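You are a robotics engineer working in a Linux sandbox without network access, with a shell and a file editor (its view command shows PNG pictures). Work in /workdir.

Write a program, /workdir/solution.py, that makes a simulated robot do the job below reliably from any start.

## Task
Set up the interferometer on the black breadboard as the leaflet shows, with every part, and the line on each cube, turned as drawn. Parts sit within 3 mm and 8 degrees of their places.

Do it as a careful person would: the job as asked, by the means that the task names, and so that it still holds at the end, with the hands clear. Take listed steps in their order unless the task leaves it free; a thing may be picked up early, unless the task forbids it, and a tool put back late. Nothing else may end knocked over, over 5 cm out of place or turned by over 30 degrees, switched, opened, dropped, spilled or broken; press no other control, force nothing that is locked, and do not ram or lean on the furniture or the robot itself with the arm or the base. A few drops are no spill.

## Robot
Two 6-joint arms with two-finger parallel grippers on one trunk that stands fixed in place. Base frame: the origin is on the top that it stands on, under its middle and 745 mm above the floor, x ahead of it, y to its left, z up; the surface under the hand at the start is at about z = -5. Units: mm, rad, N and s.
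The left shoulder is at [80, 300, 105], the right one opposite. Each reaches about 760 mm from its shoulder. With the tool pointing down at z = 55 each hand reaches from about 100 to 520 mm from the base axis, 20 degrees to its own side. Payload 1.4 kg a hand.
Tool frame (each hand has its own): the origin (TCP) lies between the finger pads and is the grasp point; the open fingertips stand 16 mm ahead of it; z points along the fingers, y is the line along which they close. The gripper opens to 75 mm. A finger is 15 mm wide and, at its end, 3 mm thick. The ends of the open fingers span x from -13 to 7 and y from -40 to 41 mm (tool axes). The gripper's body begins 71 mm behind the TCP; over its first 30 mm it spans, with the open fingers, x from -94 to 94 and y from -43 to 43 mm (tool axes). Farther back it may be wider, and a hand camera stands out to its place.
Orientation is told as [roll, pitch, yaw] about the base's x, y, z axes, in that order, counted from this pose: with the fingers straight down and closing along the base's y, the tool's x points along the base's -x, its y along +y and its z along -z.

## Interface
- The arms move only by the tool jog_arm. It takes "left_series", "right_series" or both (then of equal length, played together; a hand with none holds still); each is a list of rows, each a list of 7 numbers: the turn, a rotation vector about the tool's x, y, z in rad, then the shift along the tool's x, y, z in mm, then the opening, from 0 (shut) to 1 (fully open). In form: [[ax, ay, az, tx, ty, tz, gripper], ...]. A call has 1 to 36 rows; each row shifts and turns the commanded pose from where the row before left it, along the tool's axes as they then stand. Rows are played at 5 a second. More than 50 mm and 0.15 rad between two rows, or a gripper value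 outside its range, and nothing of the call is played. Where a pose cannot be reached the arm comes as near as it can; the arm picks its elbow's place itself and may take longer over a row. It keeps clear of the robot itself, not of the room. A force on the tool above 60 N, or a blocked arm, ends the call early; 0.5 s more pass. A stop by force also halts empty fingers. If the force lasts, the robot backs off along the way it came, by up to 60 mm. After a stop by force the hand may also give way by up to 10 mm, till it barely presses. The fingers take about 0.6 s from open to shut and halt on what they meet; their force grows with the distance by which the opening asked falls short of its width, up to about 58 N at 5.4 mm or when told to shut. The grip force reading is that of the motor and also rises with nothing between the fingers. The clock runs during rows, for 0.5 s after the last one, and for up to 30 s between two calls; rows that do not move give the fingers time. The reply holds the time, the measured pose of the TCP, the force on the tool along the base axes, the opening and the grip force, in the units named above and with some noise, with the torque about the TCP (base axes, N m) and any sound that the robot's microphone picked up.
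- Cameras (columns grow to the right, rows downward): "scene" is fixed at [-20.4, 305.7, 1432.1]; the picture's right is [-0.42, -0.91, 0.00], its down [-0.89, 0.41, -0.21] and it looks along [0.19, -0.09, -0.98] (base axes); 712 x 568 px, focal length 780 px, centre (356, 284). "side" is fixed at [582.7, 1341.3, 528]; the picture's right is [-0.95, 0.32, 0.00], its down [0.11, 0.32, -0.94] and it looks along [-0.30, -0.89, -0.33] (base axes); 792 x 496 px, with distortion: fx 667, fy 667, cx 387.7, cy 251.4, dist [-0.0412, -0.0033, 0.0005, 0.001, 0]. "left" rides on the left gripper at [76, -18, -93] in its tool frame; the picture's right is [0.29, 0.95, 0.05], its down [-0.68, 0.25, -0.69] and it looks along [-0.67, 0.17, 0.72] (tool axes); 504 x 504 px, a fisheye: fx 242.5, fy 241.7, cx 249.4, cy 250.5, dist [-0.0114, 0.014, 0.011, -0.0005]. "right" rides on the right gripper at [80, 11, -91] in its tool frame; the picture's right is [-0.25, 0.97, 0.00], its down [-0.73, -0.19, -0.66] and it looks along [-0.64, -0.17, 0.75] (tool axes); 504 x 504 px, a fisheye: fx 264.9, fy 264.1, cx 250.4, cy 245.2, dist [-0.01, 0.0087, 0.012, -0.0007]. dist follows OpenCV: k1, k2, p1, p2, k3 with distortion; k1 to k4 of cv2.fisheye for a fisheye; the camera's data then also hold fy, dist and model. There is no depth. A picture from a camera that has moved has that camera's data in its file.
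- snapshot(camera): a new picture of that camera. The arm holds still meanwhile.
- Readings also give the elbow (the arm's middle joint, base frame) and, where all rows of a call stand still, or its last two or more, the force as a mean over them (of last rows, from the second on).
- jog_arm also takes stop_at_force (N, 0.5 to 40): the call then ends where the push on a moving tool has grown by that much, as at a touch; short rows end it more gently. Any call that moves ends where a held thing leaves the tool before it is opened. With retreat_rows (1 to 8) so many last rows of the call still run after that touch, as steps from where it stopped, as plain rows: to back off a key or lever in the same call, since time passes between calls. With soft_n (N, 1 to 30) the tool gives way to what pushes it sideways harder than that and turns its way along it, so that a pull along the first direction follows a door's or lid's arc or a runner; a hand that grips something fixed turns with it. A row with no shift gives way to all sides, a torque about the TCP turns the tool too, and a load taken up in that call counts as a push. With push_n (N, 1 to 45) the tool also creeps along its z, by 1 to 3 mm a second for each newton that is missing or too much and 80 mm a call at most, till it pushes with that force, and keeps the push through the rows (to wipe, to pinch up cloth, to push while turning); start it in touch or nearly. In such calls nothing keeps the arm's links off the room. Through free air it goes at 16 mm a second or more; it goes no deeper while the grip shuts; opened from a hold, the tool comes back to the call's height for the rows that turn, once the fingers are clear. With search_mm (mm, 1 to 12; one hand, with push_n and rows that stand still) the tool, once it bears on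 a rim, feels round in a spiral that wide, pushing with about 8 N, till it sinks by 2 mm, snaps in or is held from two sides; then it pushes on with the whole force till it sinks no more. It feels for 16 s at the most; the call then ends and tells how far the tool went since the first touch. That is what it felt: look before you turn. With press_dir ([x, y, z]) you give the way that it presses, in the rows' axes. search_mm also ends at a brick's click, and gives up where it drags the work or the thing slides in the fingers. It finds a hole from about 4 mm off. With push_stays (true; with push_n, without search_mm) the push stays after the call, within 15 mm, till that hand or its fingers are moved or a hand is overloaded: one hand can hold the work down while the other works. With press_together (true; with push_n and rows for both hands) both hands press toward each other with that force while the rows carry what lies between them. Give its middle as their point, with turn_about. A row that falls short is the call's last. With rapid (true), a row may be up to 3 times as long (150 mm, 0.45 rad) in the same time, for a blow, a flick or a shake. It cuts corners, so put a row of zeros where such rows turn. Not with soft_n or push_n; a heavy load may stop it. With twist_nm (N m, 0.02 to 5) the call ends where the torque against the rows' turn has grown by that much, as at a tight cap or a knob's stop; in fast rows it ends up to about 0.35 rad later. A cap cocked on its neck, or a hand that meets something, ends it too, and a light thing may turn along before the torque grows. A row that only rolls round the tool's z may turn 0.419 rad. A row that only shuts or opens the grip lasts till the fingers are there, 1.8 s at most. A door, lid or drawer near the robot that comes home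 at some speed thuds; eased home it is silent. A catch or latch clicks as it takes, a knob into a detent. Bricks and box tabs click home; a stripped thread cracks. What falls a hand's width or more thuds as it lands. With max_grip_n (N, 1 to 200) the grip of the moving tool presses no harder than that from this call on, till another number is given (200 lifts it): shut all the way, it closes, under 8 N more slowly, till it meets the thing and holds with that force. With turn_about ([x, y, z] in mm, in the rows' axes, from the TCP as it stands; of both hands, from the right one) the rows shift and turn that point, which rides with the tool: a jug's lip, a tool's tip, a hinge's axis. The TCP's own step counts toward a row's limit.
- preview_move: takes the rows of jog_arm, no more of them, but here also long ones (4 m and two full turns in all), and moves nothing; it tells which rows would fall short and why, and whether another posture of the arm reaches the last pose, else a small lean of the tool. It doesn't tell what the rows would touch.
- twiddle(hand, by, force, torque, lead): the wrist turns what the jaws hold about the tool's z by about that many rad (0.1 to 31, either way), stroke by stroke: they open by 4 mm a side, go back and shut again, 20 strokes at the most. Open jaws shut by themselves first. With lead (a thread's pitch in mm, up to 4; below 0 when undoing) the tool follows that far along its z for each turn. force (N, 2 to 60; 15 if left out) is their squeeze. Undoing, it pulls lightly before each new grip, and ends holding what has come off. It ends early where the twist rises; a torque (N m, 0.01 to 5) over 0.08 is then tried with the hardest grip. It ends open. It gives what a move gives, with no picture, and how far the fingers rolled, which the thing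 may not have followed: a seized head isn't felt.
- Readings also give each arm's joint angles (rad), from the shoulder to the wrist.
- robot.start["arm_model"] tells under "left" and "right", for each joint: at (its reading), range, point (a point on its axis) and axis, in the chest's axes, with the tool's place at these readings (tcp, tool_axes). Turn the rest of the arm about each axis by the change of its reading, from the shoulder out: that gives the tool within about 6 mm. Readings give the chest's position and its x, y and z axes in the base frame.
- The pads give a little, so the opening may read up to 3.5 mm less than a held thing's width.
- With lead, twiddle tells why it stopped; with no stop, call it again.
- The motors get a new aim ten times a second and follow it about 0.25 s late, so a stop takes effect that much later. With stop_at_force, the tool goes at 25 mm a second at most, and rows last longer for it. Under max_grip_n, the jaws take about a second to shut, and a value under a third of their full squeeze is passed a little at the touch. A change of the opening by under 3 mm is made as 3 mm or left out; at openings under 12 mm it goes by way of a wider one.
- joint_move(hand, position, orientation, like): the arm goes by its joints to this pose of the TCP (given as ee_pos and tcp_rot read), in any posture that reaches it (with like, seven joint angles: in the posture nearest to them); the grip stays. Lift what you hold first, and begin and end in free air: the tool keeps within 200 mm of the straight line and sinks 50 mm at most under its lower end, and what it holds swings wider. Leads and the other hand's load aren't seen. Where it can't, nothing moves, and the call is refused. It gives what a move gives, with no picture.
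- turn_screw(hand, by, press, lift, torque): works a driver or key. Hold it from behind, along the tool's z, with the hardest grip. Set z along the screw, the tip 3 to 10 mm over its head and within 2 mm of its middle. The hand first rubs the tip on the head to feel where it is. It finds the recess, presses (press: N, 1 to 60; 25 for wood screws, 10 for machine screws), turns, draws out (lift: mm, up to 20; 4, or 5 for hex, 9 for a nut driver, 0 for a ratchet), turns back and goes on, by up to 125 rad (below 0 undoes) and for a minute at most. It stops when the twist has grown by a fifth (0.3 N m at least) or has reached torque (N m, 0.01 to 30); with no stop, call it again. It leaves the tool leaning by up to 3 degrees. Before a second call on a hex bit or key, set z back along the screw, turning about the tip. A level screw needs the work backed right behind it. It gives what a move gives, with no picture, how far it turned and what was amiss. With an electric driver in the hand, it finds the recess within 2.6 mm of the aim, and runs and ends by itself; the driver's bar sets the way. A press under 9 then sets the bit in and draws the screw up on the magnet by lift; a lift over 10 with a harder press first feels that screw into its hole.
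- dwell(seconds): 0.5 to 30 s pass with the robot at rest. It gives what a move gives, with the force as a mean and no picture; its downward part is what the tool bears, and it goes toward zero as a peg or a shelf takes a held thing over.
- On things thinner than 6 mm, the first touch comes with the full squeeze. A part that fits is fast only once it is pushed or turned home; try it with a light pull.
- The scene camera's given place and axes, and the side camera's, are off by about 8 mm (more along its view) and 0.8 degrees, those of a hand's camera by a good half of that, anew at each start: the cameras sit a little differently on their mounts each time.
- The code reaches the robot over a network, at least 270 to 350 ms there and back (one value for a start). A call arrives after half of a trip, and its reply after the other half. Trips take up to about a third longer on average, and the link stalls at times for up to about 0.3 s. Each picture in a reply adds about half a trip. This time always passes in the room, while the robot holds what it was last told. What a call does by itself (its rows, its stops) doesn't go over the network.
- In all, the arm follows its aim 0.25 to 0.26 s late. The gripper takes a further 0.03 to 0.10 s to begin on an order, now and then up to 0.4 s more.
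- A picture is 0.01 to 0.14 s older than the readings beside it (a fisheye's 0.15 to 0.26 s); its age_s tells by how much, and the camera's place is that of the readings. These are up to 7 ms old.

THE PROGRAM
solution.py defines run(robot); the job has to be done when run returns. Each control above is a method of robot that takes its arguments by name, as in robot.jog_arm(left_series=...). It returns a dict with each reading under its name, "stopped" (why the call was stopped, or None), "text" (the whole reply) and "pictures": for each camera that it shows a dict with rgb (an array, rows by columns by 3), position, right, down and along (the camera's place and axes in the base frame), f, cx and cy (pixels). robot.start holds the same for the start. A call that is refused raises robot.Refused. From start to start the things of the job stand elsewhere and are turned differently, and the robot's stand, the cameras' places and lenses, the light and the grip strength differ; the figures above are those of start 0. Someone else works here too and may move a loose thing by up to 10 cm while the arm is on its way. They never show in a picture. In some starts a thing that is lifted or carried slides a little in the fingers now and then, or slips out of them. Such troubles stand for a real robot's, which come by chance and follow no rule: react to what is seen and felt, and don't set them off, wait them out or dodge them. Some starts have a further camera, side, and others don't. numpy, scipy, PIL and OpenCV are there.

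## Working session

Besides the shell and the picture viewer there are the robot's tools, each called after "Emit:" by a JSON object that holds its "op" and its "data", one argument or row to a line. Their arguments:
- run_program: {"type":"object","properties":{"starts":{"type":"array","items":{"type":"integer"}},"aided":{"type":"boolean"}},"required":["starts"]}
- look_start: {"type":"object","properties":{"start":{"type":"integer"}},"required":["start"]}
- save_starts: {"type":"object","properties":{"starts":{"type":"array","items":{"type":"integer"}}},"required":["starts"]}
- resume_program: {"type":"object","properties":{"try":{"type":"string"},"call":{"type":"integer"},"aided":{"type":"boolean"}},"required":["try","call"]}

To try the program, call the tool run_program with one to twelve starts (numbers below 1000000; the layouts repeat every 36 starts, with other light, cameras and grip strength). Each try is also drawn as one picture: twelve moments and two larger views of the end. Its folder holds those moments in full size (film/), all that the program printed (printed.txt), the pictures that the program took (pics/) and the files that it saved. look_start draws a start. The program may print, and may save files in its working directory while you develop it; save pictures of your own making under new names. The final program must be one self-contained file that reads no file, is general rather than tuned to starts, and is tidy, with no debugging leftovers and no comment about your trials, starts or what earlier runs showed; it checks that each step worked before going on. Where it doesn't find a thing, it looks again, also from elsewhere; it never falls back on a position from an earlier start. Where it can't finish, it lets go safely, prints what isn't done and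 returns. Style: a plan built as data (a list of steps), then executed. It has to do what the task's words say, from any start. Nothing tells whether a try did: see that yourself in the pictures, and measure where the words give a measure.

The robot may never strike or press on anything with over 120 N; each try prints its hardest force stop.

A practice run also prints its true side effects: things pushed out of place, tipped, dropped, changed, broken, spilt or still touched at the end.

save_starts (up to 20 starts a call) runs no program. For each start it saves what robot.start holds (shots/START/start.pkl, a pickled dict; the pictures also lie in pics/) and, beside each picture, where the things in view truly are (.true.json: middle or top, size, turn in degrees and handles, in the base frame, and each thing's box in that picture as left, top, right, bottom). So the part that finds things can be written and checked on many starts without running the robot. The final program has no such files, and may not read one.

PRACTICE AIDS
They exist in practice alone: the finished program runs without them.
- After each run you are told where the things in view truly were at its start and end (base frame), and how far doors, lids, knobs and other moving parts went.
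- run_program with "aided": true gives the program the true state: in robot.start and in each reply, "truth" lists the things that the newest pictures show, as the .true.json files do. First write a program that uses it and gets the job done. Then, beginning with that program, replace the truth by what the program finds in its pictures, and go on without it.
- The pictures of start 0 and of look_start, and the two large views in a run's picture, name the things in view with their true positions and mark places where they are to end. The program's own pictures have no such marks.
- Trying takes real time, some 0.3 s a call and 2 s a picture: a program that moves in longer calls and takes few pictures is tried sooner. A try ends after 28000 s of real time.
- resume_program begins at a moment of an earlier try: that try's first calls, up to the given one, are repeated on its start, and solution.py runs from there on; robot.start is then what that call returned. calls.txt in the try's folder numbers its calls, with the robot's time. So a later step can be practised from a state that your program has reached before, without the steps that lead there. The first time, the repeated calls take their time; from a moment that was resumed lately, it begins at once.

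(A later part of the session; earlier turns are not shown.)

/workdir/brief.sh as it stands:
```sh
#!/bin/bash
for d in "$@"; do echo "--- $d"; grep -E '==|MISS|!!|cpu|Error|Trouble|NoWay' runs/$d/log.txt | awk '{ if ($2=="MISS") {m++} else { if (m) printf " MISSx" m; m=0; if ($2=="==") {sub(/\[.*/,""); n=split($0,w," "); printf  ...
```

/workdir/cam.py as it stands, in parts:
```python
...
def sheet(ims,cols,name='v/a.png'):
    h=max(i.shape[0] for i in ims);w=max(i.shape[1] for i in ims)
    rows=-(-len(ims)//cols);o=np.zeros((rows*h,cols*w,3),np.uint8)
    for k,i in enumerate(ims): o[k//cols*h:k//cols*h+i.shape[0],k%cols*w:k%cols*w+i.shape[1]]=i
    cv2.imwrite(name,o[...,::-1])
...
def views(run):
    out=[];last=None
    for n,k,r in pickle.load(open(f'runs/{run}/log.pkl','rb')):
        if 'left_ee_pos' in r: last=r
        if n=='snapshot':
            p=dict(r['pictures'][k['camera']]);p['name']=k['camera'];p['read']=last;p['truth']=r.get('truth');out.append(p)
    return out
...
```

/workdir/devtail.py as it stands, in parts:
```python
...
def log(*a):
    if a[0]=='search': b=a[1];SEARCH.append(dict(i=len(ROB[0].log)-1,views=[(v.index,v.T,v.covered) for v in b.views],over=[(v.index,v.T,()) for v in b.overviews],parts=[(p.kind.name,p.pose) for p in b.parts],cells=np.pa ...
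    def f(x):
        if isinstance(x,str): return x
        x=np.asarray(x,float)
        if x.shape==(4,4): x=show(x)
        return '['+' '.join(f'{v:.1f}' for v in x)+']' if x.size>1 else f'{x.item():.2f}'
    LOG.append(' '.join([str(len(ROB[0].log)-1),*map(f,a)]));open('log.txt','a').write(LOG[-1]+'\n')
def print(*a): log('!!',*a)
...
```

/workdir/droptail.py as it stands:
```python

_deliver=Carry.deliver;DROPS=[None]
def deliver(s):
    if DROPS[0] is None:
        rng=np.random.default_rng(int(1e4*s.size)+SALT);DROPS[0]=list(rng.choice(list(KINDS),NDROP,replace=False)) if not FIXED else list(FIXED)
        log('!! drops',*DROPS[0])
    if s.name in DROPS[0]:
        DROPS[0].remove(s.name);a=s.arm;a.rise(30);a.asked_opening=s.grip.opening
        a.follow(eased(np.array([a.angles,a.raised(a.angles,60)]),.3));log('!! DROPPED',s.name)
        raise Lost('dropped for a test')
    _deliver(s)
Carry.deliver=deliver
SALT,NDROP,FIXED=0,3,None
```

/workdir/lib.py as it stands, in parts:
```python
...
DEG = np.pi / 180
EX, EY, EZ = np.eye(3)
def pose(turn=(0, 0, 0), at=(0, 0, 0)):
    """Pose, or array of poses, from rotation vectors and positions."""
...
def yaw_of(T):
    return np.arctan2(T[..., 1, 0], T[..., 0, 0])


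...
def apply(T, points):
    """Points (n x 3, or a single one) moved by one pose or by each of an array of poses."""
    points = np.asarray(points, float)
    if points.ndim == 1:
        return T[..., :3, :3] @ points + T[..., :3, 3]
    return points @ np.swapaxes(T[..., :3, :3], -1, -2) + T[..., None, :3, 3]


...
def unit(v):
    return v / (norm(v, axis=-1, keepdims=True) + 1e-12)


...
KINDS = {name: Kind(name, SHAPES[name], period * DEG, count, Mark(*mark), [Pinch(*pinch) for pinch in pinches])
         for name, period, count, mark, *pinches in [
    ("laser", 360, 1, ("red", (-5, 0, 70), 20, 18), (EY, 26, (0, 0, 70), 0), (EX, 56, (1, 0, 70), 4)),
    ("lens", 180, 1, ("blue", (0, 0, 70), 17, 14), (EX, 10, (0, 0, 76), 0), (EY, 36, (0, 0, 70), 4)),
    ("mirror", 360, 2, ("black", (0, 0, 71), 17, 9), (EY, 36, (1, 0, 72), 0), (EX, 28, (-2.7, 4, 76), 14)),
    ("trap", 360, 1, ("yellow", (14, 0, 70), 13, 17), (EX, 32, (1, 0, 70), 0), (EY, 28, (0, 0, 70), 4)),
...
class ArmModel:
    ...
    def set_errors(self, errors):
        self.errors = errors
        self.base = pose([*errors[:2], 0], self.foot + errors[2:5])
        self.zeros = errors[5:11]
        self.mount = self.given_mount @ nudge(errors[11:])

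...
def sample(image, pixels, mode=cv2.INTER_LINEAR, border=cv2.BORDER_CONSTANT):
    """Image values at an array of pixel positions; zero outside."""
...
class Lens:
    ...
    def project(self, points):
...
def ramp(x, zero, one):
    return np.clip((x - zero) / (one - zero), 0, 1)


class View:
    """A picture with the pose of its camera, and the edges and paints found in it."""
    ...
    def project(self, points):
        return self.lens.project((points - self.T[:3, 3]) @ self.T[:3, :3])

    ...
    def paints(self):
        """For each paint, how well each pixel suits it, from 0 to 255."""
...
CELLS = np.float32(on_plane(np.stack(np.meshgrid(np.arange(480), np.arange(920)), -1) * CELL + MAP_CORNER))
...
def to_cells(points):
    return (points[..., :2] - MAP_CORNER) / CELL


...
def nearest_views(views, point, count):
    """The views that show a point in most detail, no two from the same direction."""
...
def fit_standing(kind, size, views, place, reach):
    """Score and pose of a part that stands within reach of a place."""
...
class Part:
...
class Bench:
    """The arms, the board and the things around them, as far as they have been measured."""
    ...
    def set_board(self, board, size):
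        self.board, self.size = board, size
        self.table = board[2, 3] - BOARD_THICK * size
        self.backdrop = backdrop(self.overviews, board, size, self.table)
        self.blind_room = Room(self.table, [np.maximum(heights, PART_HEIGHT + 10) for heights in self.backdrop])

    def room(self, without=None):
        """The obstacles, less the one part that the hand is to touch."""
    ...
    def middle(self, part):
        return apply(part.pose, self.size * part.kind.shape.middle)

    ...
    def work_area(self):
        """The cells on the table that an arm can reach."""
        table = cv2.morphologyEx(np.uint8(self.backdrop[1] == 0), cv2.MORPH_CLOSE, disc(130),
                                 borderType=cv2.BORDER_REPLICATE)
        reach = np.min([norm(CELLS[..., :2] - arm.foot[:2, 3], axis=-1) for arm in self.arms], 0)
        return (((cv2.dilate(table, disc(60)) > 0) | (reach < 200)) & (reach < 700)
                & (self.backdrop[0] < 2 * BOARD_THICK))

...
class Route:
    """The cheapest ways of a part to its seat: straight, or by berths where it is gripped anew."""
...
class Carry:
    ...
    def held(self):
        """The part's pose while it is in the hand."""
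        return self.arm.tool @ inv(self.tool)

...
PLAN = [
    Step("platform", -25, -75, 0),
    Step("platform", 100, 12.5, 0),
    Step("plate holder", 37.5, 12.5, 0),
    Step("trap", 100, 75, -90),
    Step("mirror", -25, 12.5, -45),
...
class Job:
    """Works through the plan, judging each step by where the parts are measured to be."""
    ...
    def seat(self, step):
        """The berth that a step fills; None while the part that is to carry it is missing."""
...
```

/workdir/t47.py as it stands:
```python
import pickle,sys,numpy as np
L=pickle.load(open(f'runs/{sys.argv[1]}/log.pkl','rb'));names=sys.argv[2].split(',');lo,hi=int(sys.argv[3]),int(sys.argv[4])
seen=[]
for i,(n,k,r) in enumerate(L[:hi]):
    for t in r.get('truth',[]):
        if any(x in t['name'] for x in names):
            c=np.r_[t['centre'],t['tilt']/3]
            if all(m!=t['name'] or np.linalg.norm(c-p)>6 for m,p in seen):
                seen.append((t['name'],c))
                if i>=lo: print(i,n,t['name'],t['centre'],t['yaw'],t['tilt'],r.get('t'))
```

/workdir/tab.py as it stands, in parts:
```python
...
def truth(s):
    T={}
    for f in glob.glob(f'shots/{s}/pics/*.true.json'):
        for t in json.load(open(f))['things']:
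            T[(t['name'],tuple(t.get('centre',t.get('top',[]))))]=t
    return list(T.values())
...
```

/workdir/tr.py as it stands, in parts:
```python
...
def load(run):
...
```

Emit:
{"op": "run_program", "data": {
  "starts": [4,6,10,11],
  "aided": true
}}

```text
start 4: the program ran to its end; ended at 4079 s after 1733 calls; force stops 0; side effects: none; picture: runs/019_start4/film.png
truly, at the start (base frame, mm): diode laser middle [455.0, -151.0, 35.0], turned 58.0 degrees; expander lens middle [363.0, -264.0, 37.0], turned 62.0 degrees; cube platform middle [500.0, 348.0, 24.0], turned 125.0 degrees; cube platform middle [450.0, 247.0, 24.0], turned 53.0 degrees; steering mirror middle [216.0, 47.0, 37.0], turned -119.0 degrees; steering mirror middle [493.0, 463.0, 37.0], turned -100.0 degrees; phase plate holder middle [437.0, 59.0, 23.0], turned 145.0 degrees; fringe screen middle [275.0, 416.0, 44.0], turned -135.0 degrees; beam trap middle [572.0, -243.0, 35.0], turned -150.0 degrees; beam splitter cube middle [366.0, -163.0, 5.0], turned 158.0 degrees; beam splitter cube middle [162.0, -150.0, 5.0], turned -83.0 degrees; phase plate middle [514.0, 190.0, 21.0], turned -55.0 degrees; objective cell middle [426.0, -267.0, 2.0], turned -132.0 degrees; cage rod middle [400.0, -409.0, 55.0], turned -100.0 degrees; cage rod middle [359.0, -402.0, 55.0], turned -100.0 degrees; cage rod middle [441.0, -416.0, 55.0], turned -100.0 degrees
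truly, at the end (base frame, mm): diode laser middle [260.0, 326.0, 52.0], turned -93.0 degrees; expander lens middle [258.0, 264.0, 54.0], turned 178.0 degrees; cube platform middle [256.0, 201.0, 41.0], turned 88.0 degrees; cube platform middle [340.0, 71.0, 41.0], turned -3.0 degrees; steering mirror middle [346.0, 199.0, 54.0], turned -48.0 degrees; steering mirror middle [516.0, 656.0, 7.0], turned 19.0 degrees; phase plate holder middle [342.0, 134.0, 40.0], turned 178.0 degrees; fringe screen middle [337.0, 8.0, 57.0], turned 178.0 degrees; beam trap middle [402.0, 69.0, 52.0], turned -92.0 degrees; beam splitter cube middle [339.0, 71.0, 80.0], turned -93.0 degrees; beam splitter cube middle [146.0, -190.0, 5.0], turned -10.0 degrees; phase plate middle [343.0, 134.0, 83.0], turned -2.0 degrees; cage plate middle [180.0, -686.0, -2.0], turned -133.0 degrees; cage base middle [239.0, -555.0, 4.0], turned -99.0 degrees; cage rod middle [317.0, -393.0, 55.0], turned -100.0 degrees; post stand middle [275.0, 416.0, 7.0], turned -94.0 degrees
1733 !! Not done: the mirror at (100, -75), the cube at (-25, -75). 1733 cpu 1143.64 MB 1088.05

start 6: the program ran to its end; ended at 1750 s after 883 calls; force stops 0; side effects: none; picture: runs/019_start6/film.png
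truly, at the start (base frame, mm): diode laser middle [207.0, 20.0, 35.0], turned 30.0 degrees; expander lens middle [169.0, 347.0, 36.0], turned 43.0 degrees; cube platform middle [477.0, 114.0, 24.0], turned 167.0 degrees; cube platform middle [474.0, -17.0, 24.0], turned 24.0 degrees; steering mirror middle [584.0, 410.0, 36.0], turned 78.0 degrees; steering mirror middle [150.0, 116.0, 36.0], turned -104.0 degrees; phase plate holder middle [355.0, 567.0, 23.0], turned -55.0 degrees; fringe screen middle [403.0, 447.0, 43.0], turned 153.0 degrees; beam trap middle [421.0, 383.0, 34.0], turned 100.0 degrees; beam splitter cube middle [522.0, -116.0, 6.0], turned -11.0 degrees; beam splitter cube middle [140.0, -116.0, 6.0], turned 44.0 degrees; phase plate middle [291.0, -174.0, 21.0], turned 69.0 degrees; objective cell middle [415.0, -303.0, 3.0], turned -40.0 degrees; target cell middle [312.0, -332.0, 3.0], turned -85.0 degrees; cage rod middle [331.0, -428.0, 60.0], turned -103.0 degrees; cage rod middle [288.0, -417.0, 60.0], turned -103.0 degrees
truly, at the end (base frame, mm): diode laser middle [266.0, 346.0, 51.0], turned -95.0 degrees; expander lens middle [261.0, 288.0, 52.0], turned -5.0 degrees; cube platform middle [255.0, 228.0, 40.0], turned 173.0 degrees; cube platform middle [327.0, 103.0, 40.0], turned 85.0 degrees; steering mirror middle [242.0, 109.0, 52.0], turned 129.0 degrees; steering mirror middle [340.0, 222.0, 52.0], turned -51.0 degrees; phase plate holder middle [333.0, 162.0, 39.0], turned 175.0 degrees; fringe screen middle [321.0, 44.0, 55.0], turned 175.0 degrees; beam trap middle [385.0, 97.0, 50.0], turned -97.0 degrees; beam splitter cube middle [255.0, 228.0, 77.0], turned -97.0 degrees; beam splitter cube middle [328.0, 103.0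, 77.0], turned 85.0 degrees; phase plate middle [333.0, 161.0, 79.0], turned 175.0 degrees; cage plate middle [171.0, -681.0, 0.0], turned -91.0 degrees; cage rod middle [204.0, -397.0, 60.0], turned -103.0 degrees; cage rod middle [246.0, -407.0, 60.0], turned -103.0 degrees; cage rod middle [288.0, -417.0, 60.0], turned -103.0 degrees
883 !! All parts are seated as drawn. 883 cpu 142.87 MB 637.77

start 10: the program ran to its end; ended at 1691 s after 813 calls; force stops 0; side effects: none; picture: runs/019_start10/film.png
truly, at the start (base frame, mm): diode laser middle [413.0, -12.0, 36.0], turned -12.0 degrees; expander lens middle [566.0, 363.0, 38.0], turned 48.0 degrees; cube platform middle [421.0, 428.0, 25.0], turned 60.0 degrees; cube platform middle [11.0, -92.0, 25.0], turned -101.0 degrees; steering mirror middle [163.0, 91.0, 38.0], turned 178.0 degrees; steering mirror middle [523.0, -222.0, 38.0], turned -20.0 degrees; phase plate holder middle [126.0, 190.0, 24.0], turned -63.0 degrees; fringe screen middle [352.0, 326.0, 45.0], turned 107.0 degrees; beam trap middle [459.0, 114.0, 36.0], turned -35.0 degrees; beam splitter cube middle [202.0, -213.0, 5.0], turned 86.0 degrees; beam splitter cube middle [301.0, -363.0, 5.0], turned 68.0 degrees; phase plate middle [307.0, -257.0, 21.0], turned 99.0 degrees; post stand middle [352.0, 326.0, 6.0], turned -93.0 degrees; objective cell middle [391.0, -366.0, 1.0], turned -132.0 degrees; phase plate stand middle [307.0, -257.0, 0.0], turned -81.0 degrees; post stand middle [307.0, -161.0, 6.0], turned 73.0 degrees
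truly, at the end (base frame, mm): diode laser middle [229.0, 261.0, 54.0], turned -97.0 degrees; expander lens middle [224.0, 196.0, 56.0], turned -5.0 degrees; cube platform middle [301.0, -8.0, 43.0], turned -6.0 degrees; cube platform middle [219.0, 131.0, 43.0], turned -94.0 degrees; steering mirror middle [313.0, 125.0, 56.0], turned -51.0 degrees; steering mirror middle [206.0, -3.0, 56.0], turned 130.0 degrees; phase plate holder middle [306.0, 57.0, 41.0], turned 177.0 degrees; fringe screen middle [295.0, -74.0, 59.0], turned 176.0 degrees; beam trap middle [365.0, -13.0, 54.0], turned -95.0 degrees; beam splitter cube middle [301.0, -9.0, 83.0], turned 84.0 degrees; beam splitter cube middle [219.0, 131.0, 83.0], turned 86.0 degrees; phase plate middle [306.0, 57.0, 86.0], turned 177.0 degrees; cage rod middle [158.0, -453.0, 59.0], turned -122.0 degrees; cage rod middle [196.0, -476.0, 59.0], turned -122.0 degrees; cage rod middle [233.0, -499.0, 59.0], turned -122.0 degrees; cage base middle [179.0, -644.0, 4.0], turned -43.0 degrees
813 !! All parts are seated as drawn. 813 cpu 158.44 MB 677.68

start 11: the program ran to its end; ended at 1868 s after 946 calls; force stops 2, the hardest at 64 N; side effects: wj target was pushed out of place; wj rod stand was pushed out of place; picture: runs/019_start11/film.png
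truly, at the start (base frame, mm): diode laser middle [495.0, 124.0, 37.0], turned -101.0 degrees; expander lens middle [67.0, -98.0, 38.0], turned 49.0 degrees; cube platform middle [335.0, 252.0, 26.0], turned 108.0 degrees; cube platform middle [446.0, 12.0, 26.0], turned 112.0 degrees; steering mirror middle [27.0, 144.0, 38.0], turned 111.0 degrees; steering mirror middle [-2.0, -106.0, 38.0], turned 33.0 degrees; phase plate holder middle [245.0, -497.0, 25.0], turned 70.0 degrees; fringe screen middle [318.0, 135.0, 45.0], turned -166.0 degrees; beam trap middle [405.0, -328.0, 37.0], turned -157.0 degrees; beam splitter cube middle [220.0, -451.0, 8.0], turned -133.0 degrees; beam splitter cube middle [369.0, -262.0, 8.0], turned 8.0 degrees; phase plate middle [430.0, -402.0, 23.0], turned 87.0 degrees; post stand middle [279.0, -311.0, 20.0], turned 78.0 degrees; phase plate stand middle [430.0, -402.0, 3.0], turned -93.0 degrees; post stand middle [318.0, 135.0, 9.0], turned -104.0 degrees; leaflet middle [571.0, -155.0, 119.0], turned -95.0 degrees
truly, at the end (base frame, mm): diode laser middle [200.0, 69.0, 53.0], turned -97.0 degrees; expander lens middle [193.0, 9.0, 55.0], turned 173.0 degrees; cube platform middle [257.0, -184.0, 43.0], turned -8.0 degrees; cube platform middle [187.0, -52.0, 43.0], turned 174.0 degrees; steering mirror middle [274.0, -61.0, 55.0], turned -51.0 degrees; steering mirror middle [-2.0, -106.0, 38.0], turned 33.0 degrees; phase plate holder middle [171.0, -174.0, 42.0], turned 25.0 degrees; fringe screen middle [250.0, -245.0, 58.0], turned 174.0 degrees; beam trap middle [317.0, -191.0, 53.0], turned -96.0 degrees; beam splitter cube middle [187.0, -52.0, 80.0], turned 84.0 degrees; beam splitter cube middle [258.0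, -185.0, 80.0], turned 82.0 degrees; phase plate middle [430.0, -402.0, 23.0], turned 87.0 degrees; lamp puck middle [101.0, -571.0, 11.0], turned -127.0 degrees; target cell middle [172.0, -678.0, 4.0], turned -142.0 degrees; cage rod middle [236.0, -760.0, 59.0], turned -58.0 degrees; cage rod middle [277.0, -741.0, 59.0], turned -58.0 degrees
946 !! Not done: the plate holder at (37.5, 12.5), the mirror at (100, -75), the plate at (37.5, 12.5). 946 cpu 339.62 MB 827.39
```

```bash
cd /workdir; ./brief.sh 019_start4 019_start6 019_start10 019_start11 | cut -c1-400
```

```text
--- 019_start4
 | 153 plate-h l 4.18/-24
160 !! drops mirror cube plate holder
162 !! DROPPED plate holder
164 !! Setback: dropped for a test.
 | 186 mirror l 2.06/-30
197 !! DROPPED mirror
199 !! Setback: dropped for a test.
 | 232 mirror l 1.00/-24 | 258 platform l 2.23/-12 | 280 platform l 2.12/-36 | 306 plate-h r 40.04/54 | 328 plate-h l 2.91/-36 MISSx3 | 378 trap r 3.00/-30 | 404 screen l 1.16/-36 MISSx7 | 482 mirror l 2.43/-18
495 !! Setback: the mirror has slipped out of the fingers.
536 !! Setback: no hand can get at a mirror.
 | 536 lens r 5.44/0 MISSx1 | 567 lens l 0.61/-12 | 593 laser r 5.79/-18 | 616 laser l 0.80/-18 MISSx1
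      5 653 !! Setback: no hand can get at a mirror.
 | 653 plate l 4.70/-24 | 677 cube l 5.61/-6
687 !! DROPPED cube
689 !! Setback: dropped for a test.
 | 798 cube r 7.89/-18
806 !! Setback: the cube isn't where it was expected.
 | 899 cube r 13.28/-36 | 922 cube l 4.93/-6
945 !! Setback: no hand can get at a cube.
1042 !! Setback: no hand can get at a cube.
1139 !! Setback: no hand can get at a cube.
1250 !! Setback: no hand can get at a cube.
1338 !! Setback: no hand can get at a cube.
1436 !! Setback: no hand can get at a cube.
1536 !! Setback: no hand can get at a cube.
1733 !! Not done: the mirror at (100, -75), the cube at (-25, -75).
1733 cpu 1143.64 MB 1088.05
--- 019_start6
 | 155 platform l 4.57/-18
162 !! drops plate holder platform screen
164 !! DROPPED platform
166 !! Setback: dropped for a test.
 | 190 platform l 4.59/-24 MISSx6 | 264 platform r 5.85/-24 | 291 plate-h l 5.16/-6
302 !! DROPPED plate holder
304 !! Setback: dropped for a test.
 | 328 plate-h l 4.97/-36 MISSx1 | 363 trap l 3.29/-24 MISSx2 | 405 mirror l 3.33/-18 | 429 screen l 1.19/-30
440 !! DROPPED screen
442 !! Setback: dropped for a test.
 | 488 screen l 77.90/-102
497 !! Setback: the fingers didn't close on the screen.
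 | 523 screen l 79.59/-102 | 581 screen l 36.10/-60 MISSx3 | 629 screen l 0.47/-30 | 652 mirror l 3.26/-30 MISSx1 | 686 lens l 2.80/6 | 714 laser l 0.81/-12 | 738 plate l 5.17/-30 | 759 cube r 7.32/0 | 780 cube r 4.73/-36 | 802 cube r 9.84/6 | 821 cube l 5.53/0
883 !! All parts are seated as drawn.
883 cpu 142.87 MB 637.77
--- 019_start10
 | 158 laser l 1.50/-18
166 !! drops mirror cube trap
 | 180 mirror l 0.61/-12
190 !! DROPPED mirror
192 !! Setback: dropped for a test.
 | 221 mirror l 0.94/-6 | 242 platform r 2.25/-36 MISSx1 | 278 platform l 4.27/-18 MISSx2 | 319 plate-h r 3.15/-30 MISSx1 | 357 trap l 2.00/-18
371 !! DROPPED trap
373 !! Setback: dropped for a test.
 | 408 trap l 14.01/66
420 !! While carrying the trap: the left arm has no clear way.
 | 434 trap r 1.87/-30 MISSx1 | 470 screen l 1.02/-30 | 491 mirror r 5.03/-42 | 518 mirror l 0.92/-12 MISSx1 | 552 lens l 1.89/-24 MISSx1 | 589 plate r 4.51/-24 | 609 cube r 7.21/0
615 !! Setback: the cube isn't where it was expected.
 | 670 cube r 4.87/-18
682 !! DROPPED cube
684 !! Setback: dropped for a test.
 | 728 cube r 5.79/-18 | 755 cube r 7.58/-18
813 !! All parts are seated as drawn.
813 cpu 158.44 MB 677.68
--- 019_start11
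 | 158 platform r 1.94/-36
168 !! drops cube mirror plate holder
 MISSx1 | 187 platform l 4.18/-36 | 209 plate-h r 5.48/-30
220 !! DROPPED plate holder
222 !! Setback: dropped for a test.
 | 268 plate-h r 59.04/-60
276 !! Setback: the right arm was stopped: stopped in row 14 (right hand): the force on the tool passed its limit at 64 N (the readings are from after
 | 305 plate-h r 59.01/-60
309 !! Setback: the right arm was stopped: stopped in row 15 (right hand): the force on the tool passed its limit at 60 N (the readings are from after
 | 338 trap r 3.92/-24 | 362 mirror l 6.18/-24
375 !! DROPPED mirror
377 !! Setback: dropped for a test.
 | 429 mirror l 20.17/-66 | 436 mirror l 20.43/36 | 443 mirror l 22.54/54 | 450 mirror l 25.42/84 | 455 mirror r 26.70/-96 | 505 mirror r 2.48/-48 | 530 mirror r 0.39/-24 | 549 screen r 1.79/-36
570 !! Setback: no hand can get at a mirror.
 | 570 lens l 0.59/-24 | 592 laser l 7.35/-30 | 612 plate-h r 58.09/-60
630 !! Setback: the fingers didn't close on the plate holder.
 | 680 plate-h r 62.31/90 | 729 plate-h l 25.34/-60 | 733 plate-h l 32.74/54 | 736 plate-h l 55.04/-90 | 783 plate-h l 19.69/-60
      6 803 !! Setback: no hand can get at a mirror.
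 | 803 cube r 7.98/-6
814 !! DROPPED cube
816 !! Setback: dropped for a test.
 | 853 cube r 9.27/6 | 873 cube r 14.18/18 | 891 cube r 5.09/0
946 !! Not done: the plate holder at (37.5, 12.5), the mirror at (100, -75), the plate at (37.5, 12.5).
946 cpu 339.62 MB 827.39
```

```bash
cd /workdir; awk '$1>=482 && $1<=536' runs/019_start4/log.txt | cut -c1-150; echo; awk '$1>=689 && $1<=1042' runs/019_start4/log.txt | grep -v 'held\|lower\|over\|berth' | cut -c1-120; python3 t47.py 019_start4 'mirror' 480 540;  python3 t47.py 019_start4 'splitter' 680 1042
```

```text
482 look 0.58 [0.0 0.0 0.1 0.2 -0.5 -0.3]
482 == mirror left 2.43 36.32 -18.00 80.26 [488.0 452.7 -0.5]
485 look 0.63 [0.0 0.0 1.0 1.2 -0.7 -0.3]
489 closed -0.32 [0.3 0.4 -0.0 -0.8 0.2 -3.2]
491 held [5.2 5.7] [-0.2 0.0 0.2 -0.4 -0.2 0.1] [0.4 0.1 -0.0]
491 berth 0.00 34.31
495 !! Setback: the mirror has slipped out of the fingers.
530 confirm mirror [0.1 0.2 4.0] [-0.0 -0.0 -106.7 -296.9 144.5 -12.2]
530 confirm platform [4.1 4.1 4.0] [0.0 0.0 89.5 -25.3 -75.4 3.8]
530 confirm trap [4.4 4.3 4.0] [-0.0 -0.0 -90.4 100.0 75.0 4.0]
530 confirm platform [3.8 4.3 4.0] [0.0 0.0 89.1 99.8 12.4 3.8]
530 confirm screen [4.8 4.1 4.0] [-0.0 -0.0 -179.6 162.2 12.7 4.2]
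530 confirm plate holder [5.0 4.2 4.0] [-0.0 -0.0 -179.8 37.1 12.6 3.7]
530 confirm mirror [3.8 3.2 4.0] [0.0 0.0 -45.4 -24.8 12.1 3.8]
536 admit mirror 0.33 0.23 [339.2 192.7 55.7] 0.00 1.00
536 admit mirror 0.63 0.47 [517.8 645.7 12.6] 89.10 0.00
536 !! Setback: no hand can get at a mirror.
536 == lens right 5.44 10.09 -0.00 78.69 [345.4 -269.5 -0.5]

689 !! Setback: dropped for a test.
724 confirm lens [5.2 4.6 3.0] [0.0 0.0 -0.3 -88.0 -75.3 3.7]
724 confirm cube [0.2 0.3 4.0] [0.0 0.0 175.7 326.3 -152.5 -12.4]
724 confirm trap [5.4 4.7 4.0] [-0.0 -0.0 -90.6 99.9 74.8 4.1]
724 confirm laser [4.4 4.1 3.0] [0.0 0.0 -1.2 -150.4 -75.4 3.5]
724 confirm platform [6.5 5.3 3.0] [0.0 0.0 89.3 99.6 12.3 3.7]
724 confirm plate [5.9 5.0 3.0] [0.0 0.0 179.6 37.7 13.2 53.9]
724 confirm plate holder [2.4 4.2 3.0] [-0.0 -0.0 -180.0 37.5 12.6 3.2]
724 confirm mirror [4.8 3.9 3.0] [0.0 0.0 -45.7 -25.0 12.4 3.7]
737 admit cube 0.26 0.45 [247.3 199.0 71.6] 70.41 0.00
798 admit cube 0.64 0.48 [350.9 -169.8 12.4] 0.00 1.00
798 admit cube 0.64 0.48 [350.9 -169.8 12.4] 0.00 1.00
798 == cube right 7.89 25.23 -18.00 20.06 [350.4 -169.6 -0.5]
803 look 0.04 [0.0 0.0 -12.4 -0.5 -0.8 -0.0]
806 !! Setback: the cube isn't where it was expected.
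823 confirm cube [0.2 0.0 2.0] [-0.0 -0.0 -97.0 331.5 48.0 -11.9]
829 admit cube 0.73 0.50 [384.3 -128.6 12.4] 0.00 0.00
899 admit cube 0.55 0.39 [384.3 -128.6 12.4] 0.00 1.00
899 == cube right 13.28 25.23 -36.00 24.63 [384.3 -128.6 -0.5]
904 look 0.72 [0.0 0.0 0.5 0.2 0.7 -0.5]
910 closed -0.43 [-0.2 0.1 0.2 1.4 0.2 1.3]
922 look 0.66 [0.0 0.0 -0.4 0.0 -2.7 -0.6]
922 == cube left 4.93 25.23 -6.00 26.12 [136.3 -17.6 -1.1]
928 look 0.76 [0.0 0.0 0.2 -1.1 0.2 -0.2]
932 closed -0.43 [0.0 -0.2 0.2 0.4 0.2 1.1]
945 look 0.69 [0.0 0.0 -0.6 0.1 -0.2 0.0]
945 !! Setback: no hand can get at a cube.
962 confirm platform [4.0 3.2 3.0] [0.0 0.0 88.6 99.8 12.4 3.7]
962 confirm cube [7.2 6.3 2.0] [0.0 0.0 -1.4 99.9 12.2 61.3]
971 admit cube 0.26 0.30 [336.7 68.4 67.7] 15.19 0.00
1042 admit cube 0.26 0.30 [336.7 68.4 67.7] 15.19 0.00
1042 !! Setback: no hand can get at a cube.
490 jog_arm steering mirror [492.0, 462.0, 75.0] -100.0 0 1045.9
493 jog_arm steering mirror [498.0, 488.0, 34.0] -102.0 30 1049.2
494 jog_arm steering mirror [516.0, 656.0, 7.0] 19.0 90 1050.7
684 jog_arm beam splitter cube [164.0, -150.0, 47.0] -83.0 0 1496.1
686 jog_arm beam splitter cube [166.0, -150.0, 73.0] -83.0 3 1499.4
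687 jog_arm beam splitter cube [146.0, -190.0, 5.0] -10.0 90 1502.0
802 jog_arm beam splitter cube [399.0, -122.0, 5.0] 158.0 0 1790.4
911 jog_arm beam splitter cube [399.0, -122.0, 45.0] 158.0 0 2075.1
914 jog_arm beam splitter cube [146.0, -20.0, 15.0] 151.0 1 2080.6
917 jog_arm beam splitter cube [147.0, -20.0, 6.0] 151.0 2 2085.0
933 jog_arm beam splitter cube [149.0, -15.0, 45.0] 151.0 0 2124.4
936 jog_arm beam splitter cube [339.0, 71.0, 98.0] -93.0 1 2131.4
939 jog_arm beam splitter cube [340.0, 70.0, 87.0] -93.0 2 2135.8
940 jog_arm beam splitter cube [339.0, 71.0, 80.0] -93.0 2 2137.8
```

```bash
cd /workdir && cat > st.py <<'E'
# rebuild the bench as it was at a search of a run
from dev import *
class R0:
    Refused=Exception
def state(run,i,L=None,D=None):
    L=L or pickle.load(open(f'runs/{run}/log.pkl','rb'));D=D or pickle.load(open(f'runs/{run}/dump.pkl','rb'))
    S=[s for s in D['search'] if s['i']<=i][-1];r=R0();r.start=L[0][2];b=Bench(r)
    def V(j,T,cov):
        P=L[j][2]['pictures'];v=View(P['scene'] if j==0 else list(P.values())[0],T,cov);v.index=j;return v
    b.arms=[a for a in b.arms if a.hand in S['arms']]
    for a in b.arms: a.model.set_errors(D['errors'][a.hand])
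    b.scene_pose=D['scene'];b.overviews=[V(*x) for x in S['over']];b.views=[V(*x) for x in S['views']];b.set_board(D['board'],D['size'])
    b.parts=[Part(KINDS[k],T) for k,T in S['parts']];b.cells=np.unpackbits(S['cells']).reshape(CELLS.shape[:2])>0;b.L=L;b.D=D;b.i=S['i']
    return b
def rawview(v,c,w=110,n=220):
    z=unit(c-v.T[:3,3]);x=unit(np.cross(z,EZ));y=np.cross(z,x);g=(np.arange(n)-n/2+.5)*w/n
    return v.project(c+g[None,:,None]*x+g[:,None,None]*y)
def topmap(h,scale=2.5):
    im=(np.dstack(h)*scale).clip(0,255).astype(np.uint8);return im
def orient(im): return np.ascontiguousarray(im.transpose(1,0,2)[::-1,::-1])
E
python3 - <<'E'
from st import *
b=state('019_start4',798);print(b.i,len(b.views),[s['i'] for s in b.D['search']])
c=np.array([135,-193,12.]);V=nearest_views(b.views,c,5)+[b.views[0]];ims=[]
for f in (lambda v:v.rgb,lambda v:np.dstack([v.paints['alloy']*(1-v.bare_table),v.paints['white']*(1-v.bare_table),v.bare_table*100])):
    ims+=[sample(f(v),rawview(v,c)) for v in V]
cam.sheet(ims,6)
E
```

```text
798 32 [186, 232, 536, 737, 798, 829, 899, 971, 1042, 1063, 1139, 1167, 1250, 1268, 1338, 1356, 1436, 1457, 1536, 1557, 1636, 1654, 1731]
```

View /workdir/v/a.png

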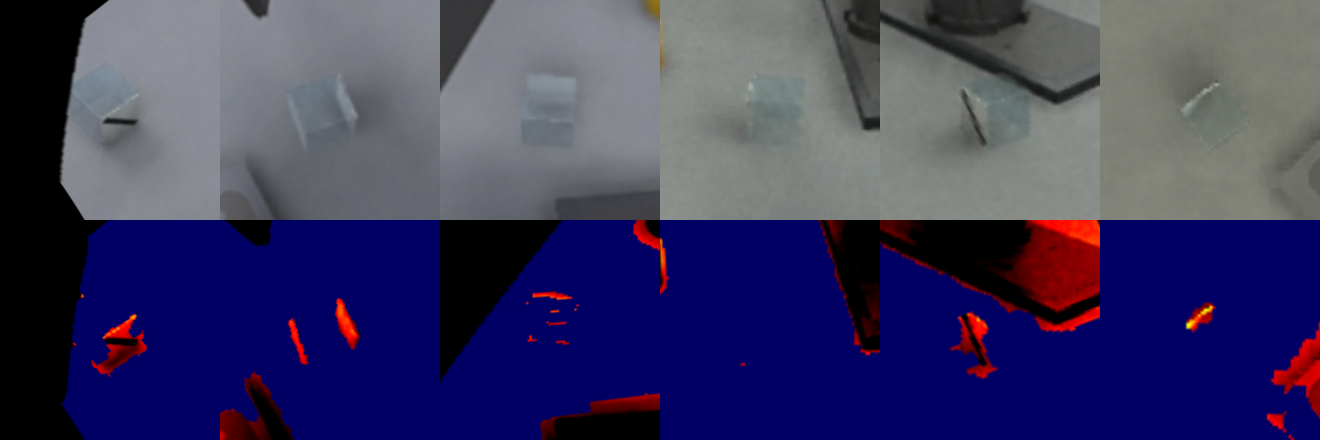

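```bash
cd /workdir && cat > t55.py <<'E'
from st import *
def glass(v):
    c=np.log(cv2.GaussianBlur(v.balanced,(0,0),1.5)+.05);t=(c[...,1]+c[...,2])/2-c[...,0]
    return t,c
ims=[]
b=state('019_start4',798)
jobs=[(b,np.array([135,-193,12.]))]
for run in ('019_start6','019_start10','019_start11'):
    b=state(run,400)
    # first-survey views are gone: use any cube in view
    for p in b.parts:
        if p.kind.name=='cube' and len(nearest_views(b.views,b.middle(p),5))>=2: jobs.append((b,b.middle(p)));break
for b,c in jobs:
    V=(nearest_views(b.views,c,3)*3)[:3]+[b.views[0]]
    for v in V:
        t,cc=glass(v);px=v.project(c[None]-[0,0,5]);print(sample(t,px),sample(cc,px),np.std(t[v.bare_table>0]).round(3),end=' | ')
        ims+=[sample(v.rgb,rawview(v,c,150,150)),np.dstack([np.uint8(255*ramp(sample(t,rawview(v,c,150,150)),.02,.1))]*3)]
    print()
cam.sheet(ims,8)
E
python3 t55.py
```

```text
Traceback (most recent call last):
  File "/workdir/t55.py", line 9, in <module>
    b=state(run,400)
  File "/workdir/st.py", line 7, in state
    S=[s for s in D['search'] if s['i']<=i][-1];r=R0();r.start=L[0][2];b=Bench(r)
      ~~~~~~~~~~~~~~~~~~~~~~~~~~~~~~~~~~~~~^^^^
IndexError: list index out of range
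```

View /workdir/v/a.png

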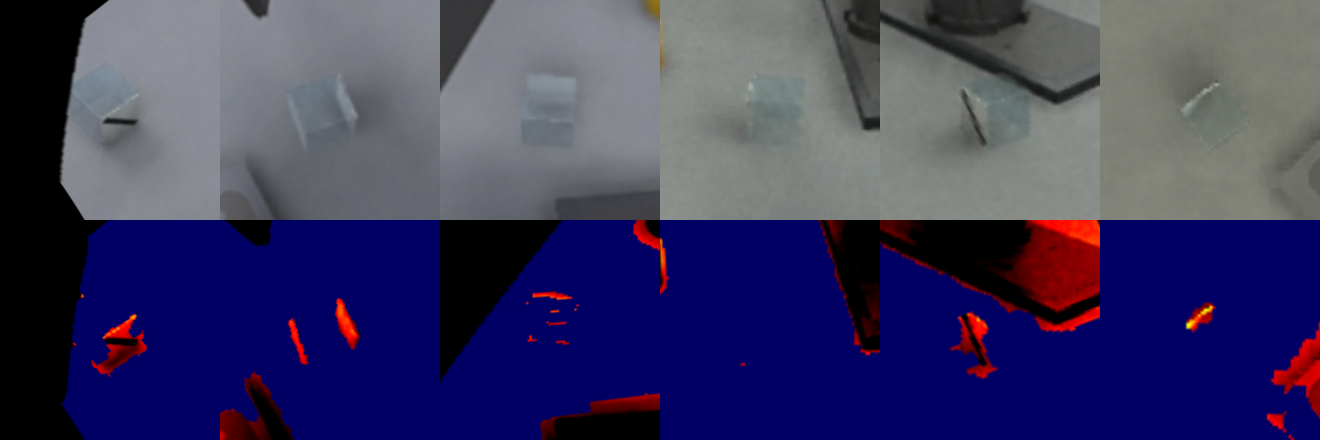

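```bash
cd /workdir && cat > t55.py <<'E'
from st import *
def glass(v):
    c=np.log(cv2.GaussianBlur(v.balanced,(0,0),1.5)+.05);t=(c[...,1]+c[...,2])/2-c[...,0]
    return t,c
ims=[]
b=state('019_start4',798);c=np.array([135,-193,12.])
jobs=[(v,c) for v in nearest_views(b.views,c,5)+[b.views[0]]]
for run in ('019_start6','019_start10','019_start11','018_start2','018_start21'):
    L=pickle.load(open(f'runs/{run}/log.pkl','rb'));D=pickle.load(open(f'runs/{run}/dump.pkl','rb'))
    C=[d for d in D['dump'] if d['kind']=='cube' and d['f']=='fit_near']
    for d in (C[0],C[-1]):
        j,T,cov=d['views'][-1];jobs.append((View(list(L[j][2]['pictures'].values())[0],T,cov),apply(d['fit'],[0,0,10])))
for v,c in jobs:
        t,cc=glass(v);px=v.project(c[None]-[0,0,3]);print(sample(t,px),sample(cc,px),np.std(t[v.bare_table>0]).round(3))
        ims+=[sample(v.rgb,rawview(v,c,150,150)),np.dstack([np.uint8(255*ramp(sample(t,rawview(v,c,150,150)),.02,.1))]*3)]
cam.sheet(ims,8)
E
python3 t55.py
```

```text
[0.02] [[-0.01  0.02  0.01]] 0.01
[0.05] [[-0.22 -0.18 -0.16]] 0.01
[0.05] [[-0.12 -0.08 -0.07]] 0.01
[0.08] [[-0.2  -0.13 -0.12]] 0.012
[0.05] [[-0.11 -0.07 -0.06]] 0.016
[0.04] [[-0.08 -0.04 -0.04]] 0.007
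[-0.01] [[0.38 0.39 0.35]] 0.008
[0.07] [[-0.29 -0.22 -0.22]] 0.015
[0.01] [[0.03 0.03 0.03]] 0.014
[-0.03] [[0.41 0.38 0.37]] 0.013
[-0.06] [[0.49 0.43 0.43]] 0.01
[-0.05] [[0.49 0.45 0.43]] 0.01
[-0.03] [[0.38 0.36 0.33]] 0.016
[-0.02] [[0.27 0.27 0.23]] 0.009
[0.06] [[-0.49 -0.44 -0.43]] 0.009
[0.06] [[0.16 0.2  0.22]] 0.009
```

View /workdir/v/a.png

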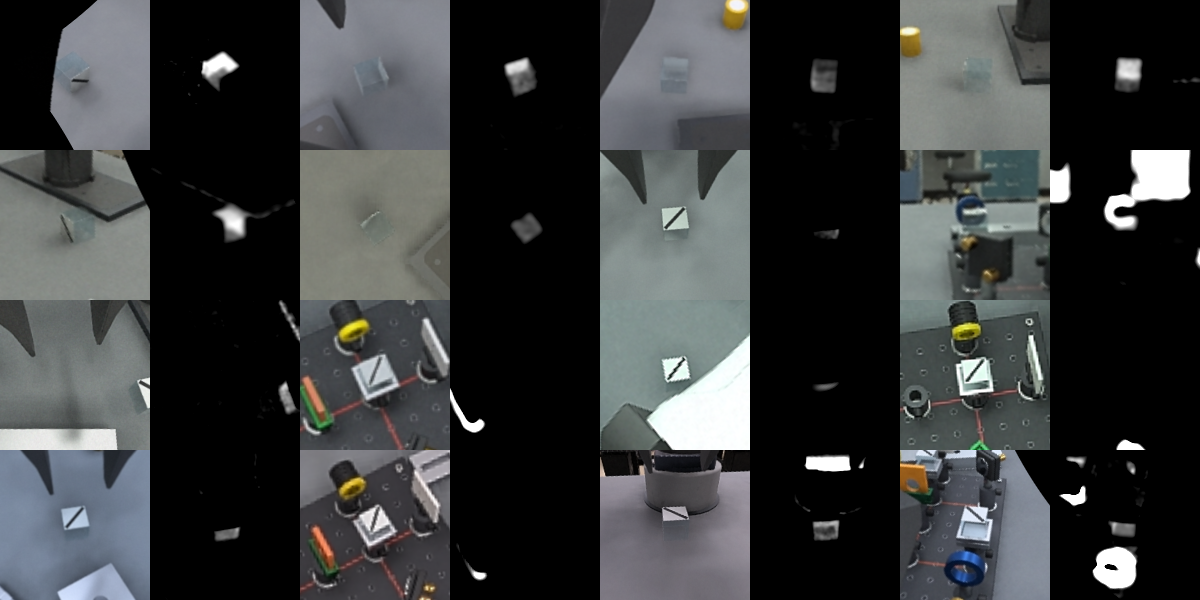

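```bash
cd /workdir; python3 - <<'E'
from st import *
for a in (0,2,3):
    print([np.round(t['centre'][:2]).tolist() for t in tab.truth(a)[:3]],[np.round(t['centre'][:2]).tolist() for t in tab.truth(a+36)[:3]])
b=state('019_start11',570);print(b.i)
J=Job.__new__(Job);J.bench=b
for p in b.parts: print(p.kind.name,p.pose[:3,3].round(),round(yaw_of(p.pose)/DEG))
p=[p for p in b.parts if p.kind.name=='mirror' and p.pose[1,3]<-80 and p.pose[0,3]<50][0]
r=Route(b,p,J.seat(PLAN[6]));print(r.taking.min(1),r.held.min(1),np.isfinite(r.taking).sum(1))
b.parts=[p];r=Route(b,p,J.seat(PLAN[6]));print(r.taking.min(1),r.held.min(1),np.isfinite(r.taking).sum(1))
b=state('019_start11',268)
v=b.overviews[-1];im=sample(v.rgb,v.project(CELLS+EZ*b.table));m=b.room().maps
cam.sheet([cv2.resize(orient(x[100:640,40:400]),None,fx=1.4,fy=1.4) for x in (im,topmap([m[...,0],m[...,1],m[...,2]]))],2)
print([(t['name'],t['centre'],t['size']) for t in tab.truth(11) if t['name'] not in NAME])
E
awk '$1>=222 && $1<=338' runs/019_start11/log.txt | grep -v confirm | cut -c1-150; python3 t47.py 019_start11 'holder,target,rod' 215 338
```

```text
[[268.0, 536.0], [470.0, 130.0], [497.0, -151.0]] [[268.0, 536.0], [470.0, 130.0], [497.0, -151.0]]
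[[303.0, 365.0], [134.0, -418.0], [466.0, -313.0]] [[303.0, 365.0], [134.0, -418.0], [466.0, -313.0]]
[[419.0, -4.0], [181.0, -510.0], [269.0, -483.0]] [[419.0, -4.0], [181.0, -510.0], [269.0, -483.0]]
429
platform [ 268. -185.   13.] -98
lens [ 80. -98.  -2.] 138
cube [ 380. -263.   -2.] 7
screen [330. 133.   2.] 104
trap [ 329. -193.   13.] 174
platform [198. -52.  14.] 83
laser [507. 123.  -2.] -101
cube [ 232. -452.   -2.] 47
plate [ 440. -403.    2.] -2
mirror [ 584. -116.   62.] -137
plate holder [ 286. -539.    2.] 80
222 !! Setback: dropped for a test.
268 admit plate holder 0.58 0.43 [271.2 -564.6 3.7] 87.53 0.00
268 == plate holder right 59.04 44.21 -60.00 59.56 [286.4 -538.9 2.4]
271 look 0.57 [-0.1 -0.0 -0.0 0.0 2.8 -0.4]
276 !! Setback: the right arm was stopped: stopped in row 14 (right hand): the force on the tool passed its limit at 64 N (the readings are from after
305 == plate holder right 59.01 44.21 -60.00 59.56 [286.1 -538.9 2.3]
309 !! Setback: the right arm was stopped: stopped in row 15 (right hand): the force on the tool passed its limit at 60 N (the readings are from after
338 == trap right 3.92 31.44 -24.00 76.09 [415.2 -330.2 -2.4]
217 jog_arm phase plate holder [246.0, -496.0, 66.0] 70.0 0 446.3
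219 jog_arm phase plate holder [247.0, -494.0, 94.0] 70.0 0 449.2
220 jog_arm phase plate holder [261.0, -564.0, 2.0] -31.0 88 451.6
272 jog_arm cage rod [245.0, -689.0, 58.0] -93.0 9 545.7
273 jog_arm cage rod [246.0, -719.0, 61.0] -83.0 33 549.2
273 jog_arm rod stand [267.0, -694.0, 18.0] -97.0 29 549.2
273 jog_arm cage rod [285.0, -723.0, 61.0] -96.0 32 549.2
273 jog_arm cage rod [204.0, -714.0, 61.0] -83.0 33 549.2
276 jog_arm cage rod [249.0, -697.0, 59.0] -81.0 4 554.6
276 jog_arm cage rod [290.0, -695.0, 59.0] -91.0 0 554.6
276 jog_arm cage rod [208.0, -695.0, 59.0] -81.0 5 554.6
276 jog_arm cage rod [331.0, -700.0, 59.0] -92.0 3 554.6
284 jog_arm rod stand [269.0, -695.0, 8.0] -92.0 0 570.1Traceback (most recent call last):
  File "<stdin>", line 7, in <module>
IndexError: list index out of range
```

View /workdir/v/a.png

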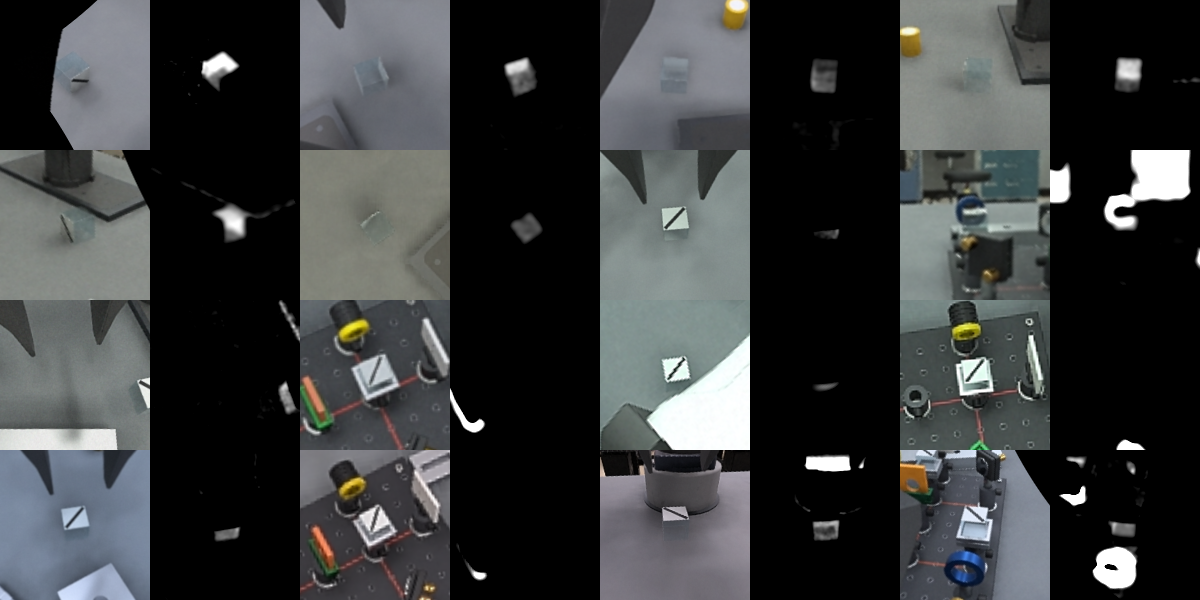

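```bash
cd /workdir && awk '$1<=158' runs/019_start11/log.txt | cut -c1-150; python3 - <<'E'
from st import *
b=state('019_start11',160);print(b.i,len(b.views))
c=np.array([10,-106,60.]);V=nearest_views(b.views,c,6);ims=[sample(v.rgb,rawview(v,c,170,200)) for v in V]
print([norm(v.T[:3,3]-c).round() for v in V]);k=KINDS['mirror']
print(fit_standing(k,b.size,V,np.array([10,-106,b.table]),8)[0],b.work_area[tuple(to_cells(c).astype(int)[::-1])],[h[tuple(to_cells(c).astype(int)[::-1])] for h in b.backdrop])
w=b.work_area
b=state('019_start11',268)
v=b.overviews[-1];im=sample(v.rgb,v.project(CELLS+EZ*b.table));m=b.room().maps;im[w&~ndimage.binary_erosion(w)]=(255,0,0)
A=np.hstack([orient(x[60:710,40:400]) for x in (im,topmap([m[...,0],m[...,1],m[...,2]],1.7))])
cam.sheet([A,np.hstack(ims)],1)
print([(t['name'],t['centre'],t['size']) for t in tab.truth(11) if t['name'] not in NAME])
E
```

```text
155 admit platform 0.62 0.45 [348.4 250.8 28.5] 0.00 0.00
155 admit lens 0.62 0.47 [79.9 -97.8 40.6] 0.00 0.00
155 admit cube 0.57 0.63 [379.7 -263.1 10.2] 0.00 0.00
155 admit screen 0.56 0.41 [330.3 133.5 47.5] 0.00 0.00
155 admit trap 0.56 0.40 [414.7 -329.1 38.9] 0.00 0.00
155 admit platform 0.52 0.34 [457.8 10.1 28.5] 0.00 0.00
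155 admit laser 0.48 0.48 [507.0 121.8 39.2] 0.00 0.00
155 admit cube 0.47 0.47 [229.8 -450.7 10.2] 0.00 0.00
155 admit plate 0.45 0.38 [440.0 -402.9 25.0] 0.00 0.00
155 admit mirror 0.41 0.33 [38.9 144.8 40.6] 0.00 0.00
155 admit plate holder 0.38 0.34 [254.3 -496.1 27.5] 0.00 0.00
155 admit plate holder 0.26 0.26 [252.1 -485.2 27.5] 0.00 1.00
155 admit mirror 0.26 0.29 [10.1 -106.5 40.6] 0.00 0.00
158 admit mirror 0.45 0.36 [39.1 144.8 40.6] 0.00 1.00
158 admit mirror 0.26 0.29 [10.1 -106.5 40.6] 0.00 0.00
158 admit mirror 0.38 0.21 [546.3 -106.2 44.1] 111.75 0.00
158 == platform right 1.94 34.39 -36.00 57.62 [457.8 10.1 -2.4]
158 50
[np.float64(234.0), np.float64(346.0), np.float64(970.0), np.float64(416.0), np.float64(419.0), np.float64(437.0)]
0.2698189465012816 True [np.float32(-0.0), np.float32(30.0), np.float32(55.0), np.float32(55.0)]
[('post stand', [279.0, -311.0, 20.0], [49.0, 230.0, 28.0]), ('phase plate stand', [430.0, -402.0, 3.0], [51.0, 39.0, 16.0]), ('post stand', [318.0, 135.0, 9.0], [49.0, 291.0, 28.0]), ('leaflet', [571.0, -155.0, 119.0], [393.0, 180.0, 248.0])]
```

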